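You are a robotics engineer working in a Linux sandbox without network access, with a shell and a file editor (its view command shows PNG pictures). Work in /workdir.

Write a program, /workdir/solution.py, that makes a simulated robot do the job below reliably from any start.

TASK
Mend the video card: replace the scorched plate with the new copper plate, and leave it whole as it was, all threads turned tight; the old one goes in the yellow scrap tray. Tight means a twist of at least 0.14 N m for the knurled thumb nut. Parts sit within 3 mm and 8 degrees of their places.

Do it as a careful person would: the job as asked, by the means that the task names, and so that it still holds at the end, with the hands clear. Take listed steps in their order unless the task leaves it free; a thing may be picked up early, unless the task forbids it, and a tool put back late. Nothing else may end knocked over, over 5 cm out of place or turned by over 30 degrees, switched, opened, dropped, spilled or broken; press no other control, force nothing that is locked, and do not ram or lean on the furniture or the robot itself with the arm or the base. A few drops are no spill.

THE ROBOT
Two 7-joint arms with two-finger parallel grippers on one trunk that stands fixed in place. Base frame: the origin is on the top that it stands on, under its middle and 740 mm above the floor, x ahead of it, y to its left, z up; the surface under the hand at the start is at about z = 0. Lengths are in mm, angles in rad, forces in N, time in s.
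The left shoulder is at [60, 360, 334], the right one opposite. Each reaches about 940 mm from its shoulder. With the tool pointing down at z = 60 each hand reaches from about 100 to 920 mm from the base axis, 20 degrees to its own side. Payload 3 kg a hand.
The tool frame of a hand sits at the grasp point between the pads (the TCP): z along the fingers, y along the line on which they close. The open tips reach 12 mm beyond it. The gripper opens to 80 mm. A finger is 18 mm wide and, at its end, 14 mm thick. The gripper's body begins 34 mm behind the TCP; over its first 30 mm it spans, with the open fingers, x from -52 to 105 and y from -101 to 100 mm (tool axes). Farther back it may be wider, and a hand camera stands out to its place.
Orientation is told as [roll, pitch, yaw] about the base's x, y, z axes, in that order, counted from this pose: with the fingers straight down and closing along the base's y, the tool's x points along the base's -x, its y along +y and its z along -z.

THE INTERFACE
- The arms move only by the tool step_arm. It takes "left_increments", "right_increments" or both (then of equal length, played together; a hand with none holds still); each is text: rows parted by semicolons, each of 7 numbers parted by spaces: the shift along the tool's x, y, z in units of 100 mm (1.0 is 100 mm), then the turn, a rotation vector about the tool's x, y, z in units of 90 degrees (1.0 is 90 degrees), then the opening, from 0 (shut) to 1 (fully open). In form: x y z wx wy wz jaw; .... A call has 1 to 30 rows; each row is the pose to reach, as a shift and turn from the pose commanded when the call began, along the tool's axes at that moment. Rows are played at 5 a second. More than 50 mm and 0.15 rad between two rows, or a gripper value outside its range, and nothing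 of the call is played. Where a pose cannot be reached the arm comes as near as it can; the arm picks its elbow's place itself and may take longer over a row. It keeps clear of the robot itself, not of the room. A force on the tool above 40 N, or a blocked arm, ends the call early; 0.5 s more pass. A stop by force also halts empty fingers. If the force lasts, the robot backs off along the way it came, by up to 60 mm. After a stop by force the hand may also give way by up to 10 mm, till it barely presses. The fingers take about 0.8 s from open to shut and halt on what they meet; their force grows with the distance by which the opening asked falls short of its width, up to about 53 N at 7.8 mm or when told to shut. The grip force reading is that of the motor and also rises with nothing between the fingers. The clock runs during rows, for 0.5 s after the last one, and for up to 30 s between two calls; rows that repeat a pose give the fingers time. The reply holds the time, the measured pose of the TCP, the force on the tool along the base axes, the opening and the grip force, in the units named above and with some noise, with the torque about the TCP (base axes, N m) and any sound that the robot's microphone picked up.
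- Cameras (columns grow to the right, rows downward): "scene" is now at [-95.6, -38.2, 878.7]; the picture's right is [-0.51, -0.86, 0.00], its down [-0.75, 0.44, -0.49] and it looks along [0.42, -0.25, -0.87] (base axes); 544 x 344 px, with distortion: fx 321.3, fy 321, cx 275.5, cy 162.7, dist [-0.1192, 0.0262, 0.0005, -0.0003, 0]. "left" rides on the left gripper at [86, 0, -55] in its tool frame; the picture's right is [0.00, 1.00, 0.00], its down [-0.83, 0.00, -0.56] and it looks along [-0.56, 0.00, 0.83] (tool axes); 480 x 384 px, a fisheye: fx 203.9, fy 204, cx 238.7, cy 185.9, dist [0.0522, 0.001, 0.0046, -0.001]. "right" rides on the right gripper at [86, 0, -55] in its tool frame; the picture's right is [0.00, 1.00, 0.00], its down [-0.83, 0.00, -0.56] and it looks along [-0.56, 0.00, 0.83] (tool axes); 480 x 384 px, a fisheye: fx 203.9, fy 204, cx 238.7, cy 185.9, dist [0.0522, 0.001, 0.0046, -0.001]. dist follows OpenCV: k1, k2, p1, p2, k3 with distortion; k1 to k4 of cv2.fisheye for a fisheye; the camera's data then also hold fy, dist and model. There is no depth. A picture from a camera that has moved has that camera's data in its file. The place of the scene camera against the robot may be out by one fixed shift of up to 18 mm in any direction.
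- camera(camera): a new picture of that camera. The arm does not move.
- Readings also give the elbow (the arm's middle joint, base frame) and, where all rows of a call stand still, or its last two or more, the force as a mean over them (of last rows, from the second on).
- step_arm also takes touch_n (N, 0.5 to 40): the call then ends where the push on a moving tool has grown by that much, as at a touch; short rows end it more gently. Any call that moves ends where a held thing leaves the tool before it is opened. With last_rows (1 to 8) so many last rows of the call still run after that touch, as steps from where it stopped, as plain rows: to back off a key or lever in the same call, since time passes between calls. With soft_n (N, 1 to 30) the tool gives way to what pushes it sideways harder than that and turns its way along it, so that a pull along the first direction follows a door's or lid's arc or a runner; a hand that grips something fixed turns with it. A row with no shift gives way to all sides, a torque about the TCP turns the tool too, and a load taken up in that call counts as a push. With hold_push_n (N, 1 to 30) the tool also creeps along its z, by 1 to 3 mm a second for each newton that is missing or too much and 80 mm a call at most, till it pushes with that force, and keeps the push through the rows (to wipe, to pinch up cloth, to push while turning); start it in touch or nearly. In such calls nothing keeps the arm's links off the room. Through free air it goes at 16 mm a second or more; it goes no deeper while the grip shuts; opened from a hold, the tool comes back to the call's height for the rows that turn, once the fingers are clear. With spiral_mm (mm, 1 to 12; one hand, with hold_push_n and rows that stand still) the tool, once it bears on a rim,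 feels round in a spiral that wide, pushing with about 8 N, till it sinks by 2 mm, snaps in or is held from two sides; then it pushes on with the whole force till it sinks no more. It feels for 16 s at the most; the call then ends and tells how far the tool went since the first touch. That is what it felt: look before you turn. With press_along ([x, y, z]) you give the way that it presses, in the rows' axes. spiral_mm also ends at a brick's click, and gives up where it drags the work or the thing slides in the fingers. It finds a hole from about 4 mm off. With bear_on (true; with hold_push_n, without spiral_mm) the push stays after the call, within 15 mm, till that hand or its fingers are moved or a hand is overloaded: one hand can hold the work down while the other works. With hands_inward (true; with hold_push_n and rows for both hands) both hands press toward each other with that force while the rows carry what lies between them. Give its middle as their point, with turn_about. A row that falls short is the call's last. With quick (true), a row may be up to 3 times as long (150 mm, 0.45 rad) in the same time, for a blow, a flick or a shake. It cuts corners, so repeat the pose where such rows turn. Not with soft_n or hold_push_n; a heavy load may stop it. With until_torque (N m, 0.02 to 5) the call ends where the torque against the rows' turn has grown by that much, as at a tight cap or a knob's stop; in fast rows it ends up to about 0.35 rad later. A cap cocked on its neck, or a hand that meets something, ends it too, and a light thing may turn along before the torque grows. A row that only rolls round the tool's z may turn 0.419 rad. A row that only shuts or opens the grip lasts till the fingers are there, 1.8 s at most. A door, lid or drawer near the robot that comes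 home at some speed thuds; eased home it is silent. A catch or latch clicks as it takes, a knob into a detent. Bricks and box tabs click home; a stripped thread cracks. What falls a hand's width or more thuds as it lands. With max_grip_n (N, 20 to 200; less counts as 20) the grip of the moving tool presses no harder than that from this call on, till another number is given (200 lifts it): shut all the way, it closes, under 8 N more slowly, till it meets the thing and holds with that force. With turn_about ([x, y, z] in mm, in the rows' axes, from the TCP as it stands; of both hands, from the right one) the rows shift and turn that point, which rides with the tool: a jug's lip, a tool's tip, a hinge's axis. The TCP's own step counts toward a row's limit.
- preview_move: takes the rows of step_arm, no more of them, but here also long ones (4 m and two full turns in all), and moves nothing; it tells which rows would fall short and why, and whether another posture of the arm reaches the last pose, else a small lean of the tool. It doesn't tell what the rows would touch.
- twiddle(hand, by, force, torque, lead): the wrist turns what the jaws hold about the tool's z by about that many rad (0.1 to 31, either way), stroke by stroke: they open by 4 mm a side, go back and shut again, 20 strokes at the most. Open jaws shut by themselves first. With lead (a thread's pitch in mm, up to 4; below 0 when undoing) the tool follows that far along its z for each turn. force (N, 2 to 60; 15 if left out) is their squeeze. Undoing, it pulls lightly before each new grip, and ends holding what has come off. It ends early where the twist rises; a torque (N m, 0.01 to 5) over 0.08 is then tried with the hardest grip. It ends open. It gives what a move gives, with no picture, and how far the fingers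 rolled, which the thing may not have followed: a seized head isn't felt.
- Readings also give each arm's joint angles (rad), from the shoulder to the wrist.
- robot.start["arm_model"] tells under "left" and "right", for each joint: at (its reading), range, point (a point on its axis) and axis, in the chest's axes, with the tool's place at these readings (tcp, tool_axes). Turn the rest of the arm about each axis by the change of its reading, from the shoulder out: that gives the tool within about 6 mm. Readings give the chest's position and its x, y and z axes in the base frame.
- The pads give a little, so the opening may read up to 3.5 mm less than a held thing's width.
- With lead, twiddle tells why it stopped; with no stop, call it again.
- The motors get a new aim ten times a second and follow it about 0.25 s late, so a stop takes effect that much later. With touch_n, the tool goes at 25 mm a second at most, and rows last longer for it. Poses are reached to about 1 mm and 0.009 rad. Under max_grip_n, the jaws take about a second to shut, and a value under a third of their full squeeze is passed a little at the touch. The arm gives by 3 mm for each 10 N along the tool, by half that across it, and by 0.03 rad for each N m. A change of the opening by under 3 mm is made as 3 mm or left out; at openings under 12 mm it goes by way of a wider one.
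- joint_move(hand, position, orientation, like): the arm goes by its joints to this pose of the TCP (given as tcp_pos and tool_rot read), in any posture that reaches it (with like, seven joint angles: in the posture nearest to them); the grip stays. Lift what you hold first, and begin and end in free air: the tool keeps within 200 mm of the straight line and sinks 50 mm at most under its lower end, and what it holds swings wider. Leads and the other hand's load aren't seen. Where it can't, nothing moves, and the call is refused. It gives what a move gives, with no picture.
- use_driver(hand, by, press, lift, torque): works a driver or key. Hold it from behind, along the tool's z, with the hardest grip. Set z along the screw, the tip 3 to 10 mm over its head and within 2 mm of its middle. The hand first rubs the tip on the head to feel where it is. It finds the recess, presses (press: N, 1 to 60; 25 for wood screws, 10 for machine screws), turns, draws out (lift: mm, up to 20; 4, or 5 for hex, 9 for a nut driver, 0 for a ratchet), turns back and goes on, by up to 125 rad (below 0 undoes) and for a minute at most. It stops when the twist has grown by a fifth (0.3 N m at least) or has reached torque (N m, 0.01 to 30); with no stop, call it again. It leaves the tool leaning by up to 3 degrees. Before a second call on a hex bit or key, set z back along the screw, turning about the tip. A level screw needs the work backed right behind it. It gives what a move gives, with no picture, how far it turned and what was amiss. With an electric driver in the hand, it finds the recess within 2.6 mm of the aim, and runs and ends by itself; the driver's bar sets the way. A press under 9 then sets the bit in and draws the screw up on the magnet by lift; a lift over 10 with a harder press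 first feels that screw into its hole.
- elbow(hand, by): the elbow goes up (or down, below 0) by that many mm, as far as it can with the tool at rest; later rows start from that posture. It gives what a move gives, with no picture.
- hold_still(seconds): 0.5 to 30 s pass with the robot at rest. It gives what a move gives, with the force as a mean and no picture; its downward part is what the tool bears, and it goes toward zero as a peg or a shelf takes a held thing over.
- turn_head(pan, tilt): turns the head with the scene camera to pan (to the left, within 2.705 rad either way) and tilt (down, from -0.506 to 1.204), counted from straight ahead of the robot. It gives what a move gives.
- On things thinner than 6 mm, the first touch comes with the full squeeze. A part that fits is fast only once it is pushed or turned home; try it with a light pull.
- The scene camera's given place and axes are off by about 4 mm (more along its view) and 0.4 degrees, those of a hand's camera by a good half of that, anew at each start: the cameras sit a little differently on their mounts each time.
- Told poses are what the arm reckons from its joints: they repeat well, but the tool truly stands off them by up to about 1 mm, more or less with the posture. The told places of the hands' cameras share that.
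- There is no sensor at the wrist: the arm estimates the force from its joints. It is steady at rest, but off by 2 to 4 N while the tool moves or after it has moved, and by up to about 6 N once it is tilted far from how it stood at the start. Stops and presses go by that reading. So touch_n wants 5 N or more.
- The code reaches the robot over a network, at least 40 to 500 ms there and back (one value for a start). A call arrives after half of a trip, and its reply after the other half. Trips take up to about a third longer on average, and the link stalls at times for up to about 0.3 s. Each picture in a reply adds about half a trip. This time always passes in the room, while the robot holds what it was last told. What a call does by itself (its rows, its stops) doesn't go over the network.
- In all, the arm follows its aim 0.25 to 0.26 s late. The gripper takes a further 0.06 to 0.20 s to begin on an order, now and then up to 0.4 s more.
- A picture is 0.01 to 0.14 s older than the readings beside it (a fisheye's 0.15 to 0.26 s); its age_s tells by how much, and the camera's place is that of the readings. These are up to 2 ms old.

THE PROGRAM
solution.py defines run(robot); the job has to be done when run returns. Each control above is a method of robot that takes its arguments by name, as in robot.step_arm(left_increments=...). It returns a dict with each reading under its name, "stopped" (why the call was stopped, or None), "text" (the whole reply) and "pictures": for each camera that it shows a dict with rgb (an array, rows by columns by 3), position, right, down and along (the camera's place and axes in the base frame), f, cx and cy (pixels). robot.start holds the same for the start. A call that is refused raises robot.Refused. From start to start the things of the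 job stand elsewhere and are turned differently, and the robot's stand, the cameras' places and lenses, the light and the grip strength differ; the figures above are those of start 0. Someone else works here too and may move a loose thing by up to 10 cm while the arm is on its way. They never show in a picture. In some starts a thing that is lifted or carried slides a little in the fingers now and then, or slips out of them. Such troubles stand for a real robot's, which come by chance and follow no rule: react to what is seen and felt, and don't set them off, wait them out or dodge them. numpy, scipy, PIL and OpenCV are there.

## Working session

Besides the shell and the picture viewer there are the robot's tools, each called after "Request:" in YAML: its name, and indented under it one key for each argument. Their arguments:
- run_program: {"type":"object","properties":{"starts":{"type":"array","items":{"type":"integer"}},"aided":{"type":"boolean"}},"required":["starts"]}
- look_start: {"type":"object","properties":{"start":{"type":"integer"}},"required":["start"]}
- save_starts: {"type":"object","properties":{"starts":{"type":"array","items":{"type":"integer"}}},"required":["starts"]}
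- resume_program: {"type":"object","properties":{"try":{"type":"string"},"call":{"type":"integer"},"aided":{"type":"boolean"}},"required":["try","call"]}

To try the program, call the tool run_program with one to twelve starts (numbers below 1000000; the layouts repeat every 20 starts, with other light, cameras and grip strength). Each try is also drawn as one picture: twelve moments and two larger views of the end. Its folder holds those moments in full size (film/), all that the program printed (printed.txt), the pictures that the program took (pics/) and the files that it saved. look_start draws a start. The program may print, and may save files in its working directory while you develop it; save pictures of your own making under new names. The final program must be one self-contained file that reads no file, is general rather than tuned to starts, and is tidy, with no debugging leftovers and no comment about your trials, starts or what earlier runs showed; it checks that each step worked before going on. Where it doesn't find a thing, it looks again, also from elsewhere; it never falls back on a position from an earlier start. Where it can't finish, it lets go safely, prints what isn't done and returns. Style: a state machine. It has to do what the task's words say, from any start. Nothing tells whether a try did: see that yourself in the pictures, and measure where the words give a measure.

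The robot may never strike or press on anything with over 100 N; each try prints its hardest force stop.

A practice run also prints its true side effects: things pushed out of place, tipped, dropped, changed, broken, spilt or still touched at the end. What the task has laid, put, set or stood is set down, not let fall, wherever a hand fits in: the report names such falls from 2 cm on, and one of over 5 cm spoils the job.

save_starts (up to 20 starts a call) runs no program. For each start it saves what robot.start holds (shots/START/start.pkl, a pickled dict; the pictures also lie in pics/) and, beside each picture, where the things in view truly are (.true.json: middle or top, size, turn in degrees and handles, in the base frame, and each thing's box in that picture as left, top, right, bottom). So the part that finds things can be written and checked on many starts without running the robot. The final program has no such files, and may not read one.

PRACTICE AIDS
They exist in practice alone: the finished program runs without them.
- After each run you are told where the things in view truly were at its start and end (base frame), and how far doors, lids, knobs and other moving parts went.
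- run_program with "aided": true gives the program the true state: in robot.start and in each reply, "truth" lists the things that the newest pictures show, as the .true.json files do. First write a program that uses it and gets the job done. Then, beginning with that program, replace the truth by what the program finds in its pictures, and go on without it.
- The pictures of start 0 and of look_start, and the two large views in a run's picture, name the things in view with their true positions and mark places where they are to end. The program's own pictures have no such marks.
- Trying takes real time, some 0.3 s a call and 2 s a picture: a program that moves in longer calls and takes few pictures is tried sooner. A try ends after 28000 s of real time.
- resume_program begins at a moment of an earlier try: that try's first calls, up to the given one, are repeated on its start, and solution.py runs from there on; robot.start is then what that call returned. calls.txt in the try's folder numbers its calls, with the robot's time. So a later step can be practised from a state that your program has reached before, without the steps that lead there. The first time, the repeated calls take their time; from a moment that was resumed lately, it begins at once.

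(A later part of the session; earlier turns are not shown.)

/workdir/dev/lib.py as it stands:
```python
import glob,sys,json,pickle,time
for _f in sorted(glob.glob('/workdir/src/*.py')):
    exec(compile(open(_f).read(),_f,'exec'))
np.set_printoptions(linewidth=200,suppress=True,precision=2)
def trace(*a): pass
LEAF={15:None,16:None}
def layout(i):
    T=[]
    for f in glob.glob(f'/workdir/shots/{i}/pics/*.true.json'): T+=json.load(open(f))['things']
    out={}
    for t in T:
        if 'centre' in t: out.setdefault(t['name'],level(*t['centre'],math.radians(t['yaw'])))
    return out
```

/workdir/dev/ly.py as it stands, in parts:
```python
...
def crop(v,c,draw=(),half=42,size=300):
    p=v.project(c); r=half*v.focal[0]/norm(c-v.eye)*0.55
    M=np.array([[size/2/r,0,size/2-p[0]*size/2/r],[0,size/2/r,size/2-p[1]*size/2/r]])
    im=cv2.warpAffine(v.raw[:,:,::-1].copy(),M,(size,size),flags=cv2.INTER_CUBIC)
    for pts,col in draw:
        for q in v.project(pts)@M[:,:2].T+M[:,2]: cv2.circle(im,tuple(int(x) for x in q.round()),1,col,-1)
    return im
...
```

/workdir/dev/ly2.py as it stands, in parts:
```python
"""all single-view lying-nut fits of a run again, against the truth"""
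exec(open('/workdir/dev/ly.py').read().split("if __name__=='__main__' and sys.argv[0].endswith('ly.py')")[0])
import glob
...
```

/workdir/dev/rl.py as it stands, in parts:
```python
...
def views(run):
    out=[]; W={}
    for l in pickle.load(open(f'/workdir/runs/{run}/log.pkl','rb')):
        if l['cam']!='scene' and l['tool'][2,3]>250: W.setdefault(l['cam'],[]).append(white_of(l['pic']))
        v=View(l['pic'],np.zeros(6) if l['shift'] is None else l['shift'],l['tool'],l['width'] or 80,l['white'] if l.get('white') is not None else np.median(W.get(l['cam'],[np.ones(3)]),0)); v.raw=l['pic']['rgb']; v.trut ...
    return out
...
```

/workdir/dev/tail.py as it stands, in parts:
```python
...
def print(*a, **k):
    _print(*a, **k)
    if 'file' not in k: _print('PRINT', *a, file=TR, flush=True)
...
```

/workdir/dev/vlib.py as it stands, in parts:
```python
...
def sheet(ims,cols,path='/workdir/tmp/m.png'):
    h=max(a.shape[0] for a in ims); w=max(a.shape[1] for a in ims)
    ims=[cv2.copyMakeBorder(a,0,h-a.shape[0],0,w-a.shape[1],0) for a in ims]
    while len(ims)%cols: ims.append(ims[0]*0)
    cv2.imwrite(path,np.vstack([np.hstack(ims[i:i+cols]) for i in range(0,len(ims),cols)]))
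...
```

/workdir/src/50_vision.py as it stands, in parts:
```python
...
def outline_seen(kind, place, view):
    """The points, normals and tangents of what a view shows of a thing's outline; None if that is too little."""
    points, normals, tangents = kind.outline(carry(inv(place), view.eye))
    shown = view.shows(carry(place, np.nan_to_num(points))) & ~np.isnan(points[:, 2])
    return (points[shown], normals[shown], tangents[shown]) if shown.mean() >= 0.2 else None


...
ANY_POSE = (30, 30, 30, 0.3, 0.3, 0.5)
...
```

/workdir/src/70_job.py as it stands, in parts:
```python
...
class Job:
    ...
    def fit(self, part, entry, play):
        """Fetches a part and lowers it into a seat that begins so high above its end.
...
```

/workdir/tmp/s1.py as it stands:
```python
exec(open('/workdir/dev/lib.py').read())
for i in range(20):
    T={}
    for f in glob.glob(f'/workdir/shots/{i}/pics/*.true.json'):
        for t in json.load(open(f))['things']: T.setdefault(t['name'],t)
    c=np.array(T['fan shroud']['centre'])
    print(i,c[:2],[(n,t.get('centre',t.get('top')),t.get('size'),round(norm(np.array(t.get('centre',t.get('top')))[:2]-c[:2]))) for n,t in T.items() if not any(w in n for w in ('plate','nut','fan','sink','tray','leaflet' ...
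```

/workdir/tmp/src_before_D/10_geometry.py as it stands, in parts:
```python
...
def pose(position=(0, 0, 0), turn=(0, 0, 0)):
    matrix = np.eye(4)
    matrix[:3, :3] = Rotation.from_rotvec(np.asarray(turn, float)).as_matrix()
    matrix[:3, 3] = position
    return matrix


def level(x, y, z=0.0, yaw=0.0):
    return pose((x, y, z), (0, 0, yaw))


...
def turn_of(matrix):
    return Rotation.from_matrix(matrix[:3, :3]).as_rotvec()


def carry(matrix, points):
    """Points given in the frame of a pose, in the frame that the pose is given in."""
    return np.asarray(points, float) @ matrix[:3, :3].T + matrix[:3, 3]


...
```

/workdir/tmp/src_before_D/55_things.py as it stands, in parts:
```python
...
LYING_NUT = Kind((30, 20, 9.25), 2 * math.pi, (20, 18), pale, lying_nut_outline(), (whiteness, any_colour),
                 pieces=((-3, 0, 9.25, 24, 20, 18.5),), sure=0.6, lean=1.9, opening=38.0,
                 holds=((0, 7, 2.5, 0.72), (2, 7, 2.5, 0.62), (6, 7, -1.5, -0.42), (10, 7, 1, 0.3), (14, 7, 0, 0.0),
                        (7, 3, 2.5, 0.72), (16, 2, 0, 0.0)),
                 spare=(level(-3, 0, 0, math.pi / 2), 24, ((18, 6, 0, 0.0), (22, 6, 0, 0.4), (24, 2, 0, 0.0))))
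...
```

```bash
cd /workdir; cat src/10_geometry.py src/20_kinematics.py; cat dev/s1.py dev/tail.py dev/build.sh
```

```text
"""Mends a video card: swaps the scorched plate under its cooler for the new copper plate.

Lengths are in mm, angles in rad, forces in N. A pose is a 4 x 4 matrix in the base frame.
"""
import contextlib
import copy
import dataclasses
import enum
import itertools
import math

import cv2
import numpy as np
from scipy.sparse.csgraph import dijkstra
from scipy.spatial.transform import Rotation

# ----------------------------------------------------------------------------- geometry

FINGERS_DOWN = np.diag([-1.0, 1.0, -1.0, 1.0])
inv = np.linalg.inv
norm = np.linalg.norm


def wrap(angle, period=2 * math.pi):
    return (angle + period / 2) % period - period / 2


def pose(position=(0, 0, 0), turn=(0, 0, 0)):
    matrix = np.eye(4)
    matrix[:3, :3] = Rotation.from_rotvec(np.asarray(turn, float)).as_matrix()
    matrix[:3, 3] = position
    return matrix


def level(x, y, z=0.0, yaw=0.0):
    return pose((x, y, z), (0, 0, yaw))


def shifted(matrix, x=0.0, y=0.0, z=0.0):
    return level(x, y, z) @ matrix


def at_height(matrix, z):
    return shifted(matrix, z=z - matrix[2, 3])


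def yaw_of(matrix):
    return math.atan2(matrix[1, 0], matrix[0, 0])


def tilt_of(matrix):
    return math.acos(min(1.0, abs(matrix[2, 2])))


def turn_of(matrix):
    return Rotation.from_matrix(matrix[:3, :3]).as_rotvec()


def carry(matrix, points):
    """Points given in the frame of a pose, in the frame that the pose is given in."""
    return np.asarray(points, float) @ matrix[:3, :3].T + matrix[:3, 3]


def carry_each(matrices, points):
    return np.array([carry(matrix, points) for matrix in matrices])


def gap(a, b):
    """Distance and angle between two poses."""
    between = inv(a) @ b
    return norm(between[:3, 3]), norm(turn_of(between))


def blend(a, b, share):
    between = inv(a) @ b
    return a @ pose(between[:3, 3] * share, turn_of(between) * share)


def densify(path, step, turn_step):
    """The poses after the first along a path, no more than a step apart."""
    poses = []
    for a, b in zip(path, path[1:]):
        distance, angle = gap(a, b)
        count = max(1, math.ceil(distance / step - 1e-6), math.ceil(angle / turn_step - 1e-6))
        poses += [blend(a, b, i / count) for i in range(1, count + 1)]
    return poses


def grid(xs, ys, z=0.0):
    return np.stack(np.broadcast_arrays(*np.meshgrid(xs, ys), z), -1)


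class Box:
    """A solid block, given by the pose of the middle of its top and its size.

    Its pieces (x, y, z, length, width, height), smaller blocks in its frame, give its shape more closely.
    """

    def __init__(self, top, size, pieces=None):
        self.half = np.array(size, float) / 2
        self.to_box = inv(top @ level(0, 0, -self.half[2]))
        self.top = top[2, 3] + np.abs(top[2, :2]) @ self.half[:2]
        self.pieces = [self] if pieces is None else [Box(top @ level(*piece[:3]), piece[3:]) for piece in pieces]

    def distance(self, points):
        beyond = np.abs(carry(self.to_box, points)) - self.half
        return norm(np.maximum(beyond, 0), axis=-1) + np.minimum(beyond.max(-1), 0)

    def ground_distance(self, points):
        return norm(np.maximum(np.abs(carry(self.to_box, points)[..., :2]) - self.half[:2], 0), axis=-1)


# ----------------------------------------------------------------------------- the robot's shape

SIDE = {'right': 1.0, 'left': -1.0}
JOINT_OFFSETS = [(0, 0, 0), (0, 0, -1), (0, 316, 1), (82.5, 0, 1), (-82.5, 384, -1), (0, 0, 1), (88, 0, 1)]
JOINT_SIGNS = np.array([1, 1, 1, -1, 1, -1, 1])
TOOL_LENGTH = 207.0
JOINT_LOW = np.array([-2.862, -1.728, -2.862, 0.105, -2.862, -0.576, -3.648])
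JOINT_HIGH = np.array([2.862, 1.728, 2.862, 3.037, 2.862, 3.124, 2.077])

# Balls (x, y, z, radius) that cover each link in its own frame; the last frame is the tool's.
LINK_BALLS = [
    [(0, -80, 0, 58), (0, -30, 0, 60), (0, -10, -60, 58), (0, 0, -120, 58), (0, 0, -170, 58)],
    [(0, 0, 30, 60), (0, 0, 80, 58), (0, -60, 15, 58), (0, -120, 0, 58), (0, -170, 0, 58)],
    [(0, 0, -60, 55), (0, 0, -100, 58), (40, 25, -35, 55), (82, 60, 0, 55), (82, 20, 0, 55)],
    [(0, 0, 20, 55), (0, 0, 60, 55), (-40, 35, 25, 55), (-82, 95, 0, 58), (-82, 60, 0, 55)],
    [(0, 0, -220, 58), (0, 45, -180, 48), (0, 75, -135, 35), (0, 85, -95, 35), (0, 90, -55, 38),
     (0, 55, 0, 50), (0, 80, 0, 50)],
    [(0, 0, 0, 50), (0, 0, -15, 48), (45, 15, 0, 50), (88, 35, 0, 48), (88, -10, 0, 48)],
    [],
    [(0, 0, -130, 46), (-7, 0, -82, 48), (87, 0, -63, 22), (70, 0, -90, 18), (45, 0, -115, 22)]
    + [(0, y, -48, 14) for y in (-88, 88)] + [(0, y, z, 31) for y in (-72, -36, 0, 36, 72) for z in (-82, -65)],
]
# Points on a finger, from the middle of its pad.
FINGER = np.array([(x, y, z) for x in np.linspace(-9, 9, 5) for y, z in
                   ((0, -8), (0, 12), (5, 12), (10, 12), (14.5, 12), (14.5, -6), (21, -14), (27, -22), (27, -34))])
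BALL_LINK = np.array([link for link, balls in enumerate(LINK_BALLS) for _ in balls])
BALL_CENTRE = np.array([ball[:3] for balls in LINK_BALLS for ball in balls], float)
BALL_RADIUS = np.array([ball[3] for balls in LINK_BALLS for ball in balls], float)


def other(hand):
    return 'left' if hand == 'right' else 'right'


def shoulder(hand):
    return np.array([60.0, -360.0 * SIDE[hand], 334.0])


def about_z(angle):
    cos, sin = np.cos(angle), np.sin(angle)
    matrix = np.zeros(np.shape(angle) + (3, 3))
    matrix[..., 0, 0], matrix[..., 0, 1], matrix[..., 1, 0], matrix[..., 1, 1] = cos, -sin, sin, cos
    matrix[..., 2, 2] = 1
    return matrix


def about_x(quarters):
    return np.array([[1.0, 0, 0], [0, 1 - abs(quarters), -quarters], [0, quarters, 1 - abs(quarters)]])


def mirrored(hand, matrix):
    """The left arm is the right one's mirror image: turns a pose of the one into that of the other."""
    mirror = np.diag([1.0, SIDE[hand], 1.0, 1.0])
    return mirror @ matrix @ mirror


def link_frames(joints):
    """Origins and axes of the right arm's seven links and its tool, for any array of postures."""
    angles = np.asarray(joints, float) * JOINT_SIGNS + [0, 0, 0, 0, 0, math.pi, math.pi]
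    origin = np.broadcast_to(shoulder('right'), angles.shape[:-1] + (3,))
    rotation = np.eye(3)
    origins, rotations = [], []
    for index, (across, along, quarters) in enumerate(JOINT_OFFSETS):
        origin = origin + rotation @ np.array([across, -along * quarters, 0.0])
        rotation = rotation @ about_x(quarters) @ about_z(angles[..., index])
        origins.append(origin)
        rotations.append(rotation)
    origins.append(origin + rotation[..., 2] * TOOL_LENGTH)
    return np.stack(origins, -2), np.stack(rotations + [rotation], -3)


def tool_pose(hand, joints):
    origins, rotations = link_frames(joints)
    matrix = level(*origins[-1])
    matrix[:3, :3] = rotations[-1]
    return mirrored(hand, matrix)


def arm_shape(hand, joints, load=np.zeros((1, 3))):
    """The centres of an arm's balls, and the places of points in its tool's frame."""
    origins, rotations = link_frames(joints)
    side = (1, SIDE[hand], 1)
    balls = origins[..., BALL_LINK, :] + (rotations[..., BALL_LINK, :, :] * BALL_CENTRE[:, None, :]).sum(-1)
    points = origins[..., -1:, :] + (load * side) @ np.swapaxes(rotations[..., -1, :, :], -1, -2)
    return balls * side, points * side


def postures_at(hand, tool, wrist_step=0.04):
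    """The arm's postures that give a tool pose, swept over the last joint's range."""
    tool = mirrored(hand, tool)
    q7 = np.arange(JOINT_LOW[6], JOINT_HIGH[6], wrist_step)
    wrist = tool[:3, :3] @ about_z(-q7 - math.pi) @ about_x(-1)
    wrist_point = tool[:3, 3] - tool[:3, 2] * TOOL_LENGTH - 88 * wrist[..., 0]
    back = np.einsum('nij,ni->nj', wrist, shoulder('right') - wrist_point)
    upper, fore = math.hypot(316, 82.5), math.hypot(384, 82.5)
    cosine = (upper ** 2 + fore ** 2 - (back * back).sum(-1)) / (2 * upper * fore)
    q4 = math.pi + math.atan2(82.5, 316) + math.atan2(82.5, 384) - np.arccos(np.clip(cosine, -1, 1))
    across = 82.5 - 82.5 * np.cos(q4) + 316 * np.sin(q4)
    along = -384 - 316 * np.cos(q4) - 82.5 * np.sin(q4)
    sine = back[:, 2] / across
    exists = (np.abs(cosine) < 1) & (np.abs(sine) < 1)
    first = np.arcsin(np.clip(sine, -1, 1))
    found = []
    for q5 in (first, wrap(math.pi - first)):
        q6 = np.arctan2(along, across * np.cos(q5)) - np.arctan2(back[:, 1], back[:, 0])
        rest = wrist @ about_z(-q6) @ about_x(-1) @ about_z(-q5) @ about_x(1) @ about_z(q4) @ about_x(-1)
        q2 = np.arccos(np.clip(rest[:, 2, 2], -1, 1))
        for sign in (1, -1):
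            q1 = np.arctan2(sign * rest[:, 1, 2], sign * rest[:, 0, 2])
            q3 = np.arctan2(sign * rest[:, 2, 1], -sign * rest[:, 2, 0])
            bend = wrap(math.pi - q6 - 1.27) + 1.27
            found.append(np.stack([q1, sign * q2, q3, q4, q5, bend, q7], -1)[exists])
    found = np.concatenate(found)
    return found[((found > JOINT_LOW) & (found < JOINT_HIGH)).all(-1)]


def jacobian_of(origins, rotations):
    """What each joint does to the tool, in m and rad."""
    axes = rotations[..., :7, :, 2] * JOINT_SIGNS[:, None]
    return np.concatenate([np.cross(axes, origins[..., -1:, :] - origins[..., :7, :]) / 1000, axes], -1)


def least_motion(jacobian, error):
    square = np.swapaxes(jacobian, 1, 2) @ jacobian + 1e-5 * np.eye(6)
    return (jacobian @ np.linalg.solve(square, error[..., None]))[..., 0]


def follow(hand, postures, tools):
    """How postures go on along close tool poses with the least joint motion; nan where they can't."""
    joints = np.array(postures, float)
    course = np.full((len(joints), len(tools), 7), np.nan)
    alive = np.arange(len(joints))
    for index, tool in enumerate(mirrored(hand, np.array(tools))):
        moving = alive
        for _ in range(12):
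            now = joints[moving]
            origins, rotations = link_frames(now)
            twist = tool[:3, :3] @ np.swapaxes(rotations[:, -1], 1, 2)
            turn = (twist[:, [2, 0, 1], [1, 2, 0]] - twist[:, [1, 2, 0], [2, 0, 1]]) / 2
            error = np.concatenate([(tool[:3, 3] - origins[:, -1]) / 1000, turn], -1)
            jacobian = jacobian_of(origins, rotations)
            step = least_motion(jacobian, error)
            stuck = ((now <= JOINT_LOW) & (step < 0)) | ((now >= JOINT_HIGH) & (step > 0))
            if stuck.any():
                step = least_motion(jacobian * ~stuck[..., None], error)
            size = np.abs(step).max(-1)
            joints[moving] = np.clip(now + step / np.maximum(size / 0.2, 1)[:, None], JOINT_LOW, JOINT_HIGH)
            moving = moving[(size > 0.05) | (norm(error, axis=-1) > 0.02)]
            if not len(moving):
                break
        alive = np.setdiff1d(alive, moving)
        if not len(alive):
            break
        course[alive, index] = joints[alive]
    return course


"""sightings on logged pictures: s1.py RUN part "[idx]" x,y,z reach"""
exec(open('/workdir/dev/rl.py').read().split("if __name__")[0])
exec(open('/workdir/dev/dry.py').read().split("OUT=[]")[0])
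def rep(m): return np.r_[m[:3, 3], np.degrees(turn_of(m))].round(2)
def job_for(run):
    i=int(run.split('start')[1])%20; room,card,L=room_for(i); job=Job(Bot(i)); job.note_card(card); job.new_plate.begin_at(at_height(L['copper plate'],19)); job.tray.begin_at(card@level(288,121,24)); job.room.low['holder']=Box(at_height(L['copper plate'],13)@level(39,0),(150,70,13),((0,0,-8,150,70,5),(-39,0,0,24,24,13),(39,0,0,24,24,13))); return job
if __name__=='__main__' and sys.argv[0].endswith('s1.py'):
    job=job_for(sys.argv[1]); VV=views(sys.argv[1]); vs=[VV[i] for i in eval(sys.argv[3])]
    part=eval('job.'+sys.argv[2]); near=level(*eval(sys.argv[4])); t=time.time()
    _fit=Kind.fit; F=[]
    def fit(s,*a,**k): r=_fit(s,*a,**k); F.append((round(r[1],2),s.size,rep(r[0]))); return r
    Kind.fit=fit
    for kind,place in job.sightings(part,vs,near,float(sys.argv[5])): print(kind.size,rep(place))
    print(len(F),'fits %.0fs'%(time.time()-t))
    seen=[]
    for f in sorted(F,key=lambda f:-f[0]):
        if all(norm(f[2]-s[2])>4 for s in seen): seen.append(f); print('   ',*f)
        if len(seen)>7: break
    print([(t['name'],t['centre'],t['yaw'],t['tilt']) for t in vs[0].truth if part.name.split()[-1] in t['name']])


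# ---- development tracing
import pickle, time, traceback
np.set_printoptions(linewidth=220, suppress=True, precision=2)
FITS, LOG, TR = [], [], open('trace.txt', 'w')
def rep(m): return np.r_[m[:3, 3], np.degrees(turn_of(m))].round(2)
def trace(*a): print(*a, file=TR, flush=True)
class Spy:
    def __init__(self, robot):
        self.r, self.start, self.Refused, self.n, self.clock, self.truth = robot, robot.start, robot.Refused, 0, 0, {}
        self.cpu = time.process_time()
    def __getattr__(self, name):
        f = getattr(self.r, name)
        def call(**k):
            self.n += 1
            if self.clock > TIME_CAP: raise SystemError('time cap')
            t_before = self.clock + time.process_time() - self.cpu
            try: r = f(**k)
            except self.Refused as e:
                trace('   #%d' % self.n, name, 'REFUSED', np.array(k.get('like', [])), np.array(k.get('position', [])), str(e)[:200]); raise
            self.clock = r.get('clock', self.clock); self.cpu = time.process_time()
            T = r.get('truth') or []
            T = [t for t in (T if isinstance(T, list) else T['things']) if 'centre' in t]
            if name == 'camera':
                arm = JOB.arms.get(k['camera'])
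                LOG.append(dict(n=self.n, cam=k['camera'], pic=r['pictures'][k['camera']], truth=T, state=STATE[0], tool=arm and arm.tool.copy(), width=arm and arm.width, shift=arm and arm.lens_shift.copy(), white=arm and np.median(arm.whites, 0)))
                trace('   #%d picture %d' % (self.n, len(LOG) - 1), '; '.join('%s %s y%s t%s' % (t['name'].split()[0] if 'plate' in t['name'] else t['name'].split()[-1], t['centre'], t['yaw'], t['tilt']) for t in T if any(w in t['name'] for w in WATCH[0])))
            elif name == 'preview_move':
                if 'short' in r['text']: trace('   #%d preview' % self.n, r['text'][:230])
            else:
                h = k.get('hand') or ('left' if 'left_increments' in k else 'right')
                opt = {a: b for a, b in k.items() if 'incr' not in a and a not in ('hand', 'position', 'orientation', 'like', 'press_along')}
                rows = k.get(h + '_increments', '').count(';') + 1
                extra = ' | '.join(l for l in r['text'].split('\n') if not l.startswith(('left', 'right', 'chest', 'head', 'clock')))[:260]
                trace('   #%d t%.0f %s %s' % (self.n, self.clock, h[0], 'rows%d' % rows if name == 'step_arm' else name), opt or '', r[h + '_tcp_pos'], r[h + '_tool_rot'], 'F', r[h + '_force'], 'Mz', r[h + '_moment'][2], 'w', r[h + '_grip_width'], np.array(r[h + '_joint angles']), 'dev %.2f' % np.abs(np.array(k['like']) - r[h + '_joint angles']).max() if name == 'joint_move' else '', extra)
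            return r
        return call
STATE, WATCH = [''], [()]
def wrap_method(cls, name, before=None, after=None):
    f = getattr(cls, name)
    def g(self, *a, **k):
        if before: before(self, *a, **k)
        t0 = time.process_time()
        r = f(self, *a, **k)
        if after: after(self, r, time.process_time() - t0, *a, **k)
        return r
    setattr(cls, name, g)
for _s in State:
    if hasattr(Job, _s.name.lower()):
        def _b(self, _s=_s):
            STATE[0] = _s.name; trace('==', _s.name, self.part and self.part.name, self.arm.hand, 't%.0f' % self.robot.clock)
            if _s.name == 'RECOVER': return
            WATCH[0] = ('nut',) if 'NUT' in _s.name else ('shroud', 'sink', 'fan') if 'COOLER' in _s.name else ('scorched', 'tray') if 'OLD' in _s.name else ('copper',) if 'NEW' in _s.name else ()
        wrap_method(Job, _s.name.lower(), _b)
KINDS = {id(v): k for k, v in globals().items() if isinstance(v, Kind)}
wrap_method(Kind, 'fit', after=lambda s, r, t, views, place, *a, **k: (trace('  fit', KINDS[id(s)], len(views), rep(r[0]), 'q%.2f' % r[1], 'moved', rep(inv(place) @ r[0])), FITS.append((KINDS[id(s)], len(LOG), len(views), place, a, r))))
wrap_method(Room, 'plans', after=lambda s, r, t, *a, **k: trace('  plans', len(r), '%.1fs' % t, *([r[0][0], 'slack %.1f' % s.slack_along(a[0], [r[0][0]], r[0][1][:1] + densify(r[0][1], 30, 0.3))[0]] if r else [])))
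wrap_method(Handling, 'slide', after=lambda s, r, t: trace('  slide %.2f' % r, rep(s.held)))
wrap_method(Handling, 'insert', after=lambda s, r, t, target, *a: trace('  insert', r, 'over %.2f' % s.height_over(target), rep(inv(target) @ s.arm.tool @ s.held)))
wrap_method(Job, 'calibrate', after=lambda s, r, t, *a: trace('  calibrated', r is not None and rep(r), s.arm.lens_shift * [1, 1, 1, 1000, 1000, 1000]))
wrap_method(Job, 'ease', after=lambda s, r, t, h: trace('  ease', h, round(r, 1), '%.1fs' % t))
_leaf = find_leaflet
def find_leaflet(views, card):
    r = _leaf(views, card); trace('  leaflet', None if r is None else rep(r @ level(0, 96.5))); return r
_print = print
def print(*a, **k):
    _print(*a, **k)
    if 'file' not in k: _print('PRINT', *a, file=TR, flush=True)
def run(robot):
    global JOB
    spy = Spy(robot); JOB = Job(spy)
    try: JOB.run()
    except Exception:
        trace(traceback.format_exc()); _print(traceback.format_exc()[-600:])
    finally:
        pickle.dump(LOG, open('log.pkl', 'wb')); pickle.dump(FITS, open('fits.pkl', 'wb')); _print('end t%.0f calls %d' % (spy.clock, spy.n))
MOST_TROUBLES_IN_A_STEP = 4
TIME_CAP = 2200
#!/bin/bash
# build.sh dev|final [extra files]
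cd /workdir; mode=$1; shift
if [ $mode = final ]; then cat src/*.py > solution.py; else cat src/*.py dev/tail.py "$@" > solution.py; fi
python3 -m py_compile solution.py && wc -l solution.py
```

```bash
cd /workdir; export OMP_NUM_THREADS=1; (timeout 280 python3 dev/s1.py 032_start104 "nuts[0]" "[54,55,56,57]" 225,150,70 70 > tmp/a1.txt 2>&1 &) ; timeout 280 python3 dev/s1.py 032_start109 "nuts[1]" "[46,47,48,49]" 308,204,70 70; sleep 3; cat tmp/a1.txt; cat dev/rl.py | head -30; cat dev/ly.py
```

```text
326 fits 46s
    0.55 (30, 20, 19) [287.43 228.35  70.3   -1.57  -3.14 -53.19]
    0.54 (30, 20, 19) [285.15 226.61  69.93  14.25 -10.94 -51.93]
    0.54 (30, 20, 19) [289.71 230.07  69.92 -17.49   4.6  -53.25]
    0.48 (30, 20, 19) [287.12 227.8   69.98  -0.    -0.   -65.86]
    0.47 (30, 20, 19) [286.27 229.88  70.     0.    -0.   113.17]
    0.46 (20, 20, 24) [283.9  232.83  64.2    0.    -0.    -0.  ]
    0.46 (30, 20, 19) [285.12 231.14  69.91  -0.     0.   128.98]
    0.44 (30, 20, 19) [288.16 233.75  76.    -0.     0.   112.28]
[('knurled thumb nut', [288.0, 229.0, 61.0], 83.0, 112), ('knurled thumb nut', [197.0, 134.0, 64.0], 168.0, 0)]
exec(open('/workdir/dev/vlib.py').read())
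def views(run):
    out=[]; W={}
    for l in pickle.load(open(f'/workdir/runs/{run}/log.pkl','rb')):
        if l['cam']!='scene' and l['tool'][2,3]>250: W.setdefault(l['cam'],[]).append(white_of(l['pic']))
        v=View(l['pic'],np.zeros(6) if l['shift'] is None else l['shift'],l['tool'],l['width'] or 80,l['white'] if l.get('white') is not None else np.median(W.get(l['cam'],[np.ones(3)]),0)); v.raw=l['pic']['rgb']; v.truth=l['truth']; v.state=l['state']; v.n=l['n']; out.append(v)
    return out
def tagged(v,i,sc=1):
    im=cv2.resize(v.raw[:,:,::-1],None,fx=sc,fy=sc,interpolation=cv2.INTER_CUBIC); cv2.putText(im,'%d %s'%(i,v.state),(5,20),0,0.6,(0,255,255),1); return im
if __name__=='__main__' and len(sys.argv)>2 and sys.argv[0].endswith('rl.py'):
    V=views(sys.argv[1]); idx=eval(sys.argv[2]); sc=float(sys.argv[3]) if len(sys.argv)>3 else 1
    sheet([tagged(V[i],i,sc) for i in idx],int(sys.argv[4]) if len(sys.argv)>4 else 4)
exec(open('/workdir/dev/rl.py').read().split("if __name__")[0])
def true_lying(v,near=None):
    out=[]
    for t in v.truth:
        if 'nut' in t['name'] and t['tilt']>45:
            out.append((np.array(t['centre'],float),math.radians(t['yaw']),math.radians(t['tilt'])))
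    return out
def crop(v,c,draw=(),half=42,size=300):
    p=v.project(c); r=half*v.focal[0]/norm(c-v.eye)*0.55
    M=np.array([[size/2/r,0,size/2-p[0]*size/2/r],[0,size/2/r,size/2-p[1]*size/2/r]])
    im=cv2.warpAffine(v.raw[:,:,::-1].copy(),M,(size,size),flags=cv2.INTER_CUBIC)
    for pts,col in draw:
        for q in v.project(pts)@M[:,:2].T+M[:,2]: cv2.circle(im,tuple(int(x) for x in q.round()),1,col,-1)
    return im
if __name__=='__main__' and sys.argv[0].endswith('ly.py'):
    ims=[]
    for a in sys.argv[1:]:
        run,idx=a.split(':'); run='032_start'+run if len(run)<4 else run; V=views(run); F=pickle.load(open(f'/workdir/runs/{run}/fits.pkl','rb'))
        for i in map(int,idx.split(',')):
            v=V[i]; f=[f for f in F if f[1]==i+1 and f[2]==1 and f[0]=='LYING_NUT']; T=true_lying(v)
            d=[(carry(f[0][5][0],outline_seen(LYING_NUT,f[0][5][0],v)[0]),(0,0,255))] if f else []
            im=crop(v,T[0][0] if T else f[0][5][0][:3,3],d); cv2.putText(im,'%s:%d %s'%(run[-3:],i,'q%.2f'%f[0][5][1] if f else ''),(3,14),0,0.5,(0,255,255),1); ims.append(im)
    sheet(ims,5)
```

```bash
cd /workdir; export OMP_NUM_THREADS=1; cat tmp/a1.txt; cat > dev/s3.py <<'EOF'
"""brute force lying nut fits near a point: s3.py RUN "[idx]" x,y,z"""
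exec(open('/workdir/dev/ly.py').read().split("if __name__=='__main__' and sys.argv[0].endswith('ly.py')")[0])
def rep(m): return np.r_[m[:3, 3], np.degrees(turn_of(m))].round(2)
VV=views(sys.argv[1]); vs=[VV[i] for i in eval(sys.argv[2])]; c=np.array(eval(sys.argv[3]),float)
R=[]
for yaw in np.arange(12)*math.pi/6:
    for pitch in (-0.5,-0.25,0,0.25,0.5):
        st=level(*c,yaw)@pose(turn=(0,pitch,0))@level(3,0,9.75)
        p,q=LYING_NUT.fit(vs,st,ANY_POSE); R.append((q,yaw,pitch,p))
R.sort(key=lambda r:-r[0])
for q,yaw,pitch,p in R[:8]: print('%.2f'%q,round(yaw,2),pitch,carry(p,(-3,0,-9.75)).round(1),p[:3,0].round(2))
p=R[0][3]
sheet([crop(v,c,[(carry(p,outline_seen(LYING_NUT,p,v)[0]),(0,0,255))]) for v in vs]+[crop(v,c) for v in vs],4)
EOF
timeout 280 python3 dev/s3.py 032_start109 "[46,47,48,49]" 288,229,61
```

```text
326 fits 54s
    0.53 (20, 20, 24) [244.87 154.07  50.77  -0.     0.     0.  ]
    0.52 (20, 20, 24) [230.64 158.35  67.46  -0.     0.     0.  ]
    0.52 (30, 20, 19) [242.71 152.17  69.36  -0.    -0.   -39.82]
    0.52 (20, 20, 24) [230.66 158.5   68.58  19.83   2.42   0.37]
    0.51 (30, 20, 19) [242.71 151.77  71.62  -0.    -0.   -43.22]
    0.5 (20, 20, 24) [230.5  158.54  68.82  14.85  -1.39   1.49]
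    0.48 (30, 20, 19) [242.47 151.88  71.9   -0.     0.   138.61]
    0.48 (20, 20, 24) [230.93 159.44  68.55 -42.75   3.68  -0.56]
[('knurled thumb nut', [319.0, 255.0, 64.0], -134.0, 0), ('knurled thumb nut', [241.0, 153.0, 59.0], -3.0, 62)]
0.81 2.62 0.25 [287.2 228.5  60.8] [-0.56  0.73 -0.39]
0.80 1.57 0.25 [287.2 228.5  60.8] [-0.56  0.73 -0.39]
0.80 2.09 0 [287.2 228.5  60.8] [-0.56  0.73 -0.39]
0.80 2.09 0.5 [287.2 228.5  60.8] [-0.56  0.73 -0.4 ]
0.80 2.62 0 [287.2 228.5  60.8] [-0.56  0.73 -0.39]
0.80 2.62 0.5 [287.2 228.5  60.8] [-0.56  0.73 -0.4 ]
0.79 2.09 -0.25 [287.2 228.5  60.8] [-0.56  0.73 -0.39]
0.79 2.09 0.25 [287.2 228.5  60.8] [-0.56  0.73 -0.39]
```

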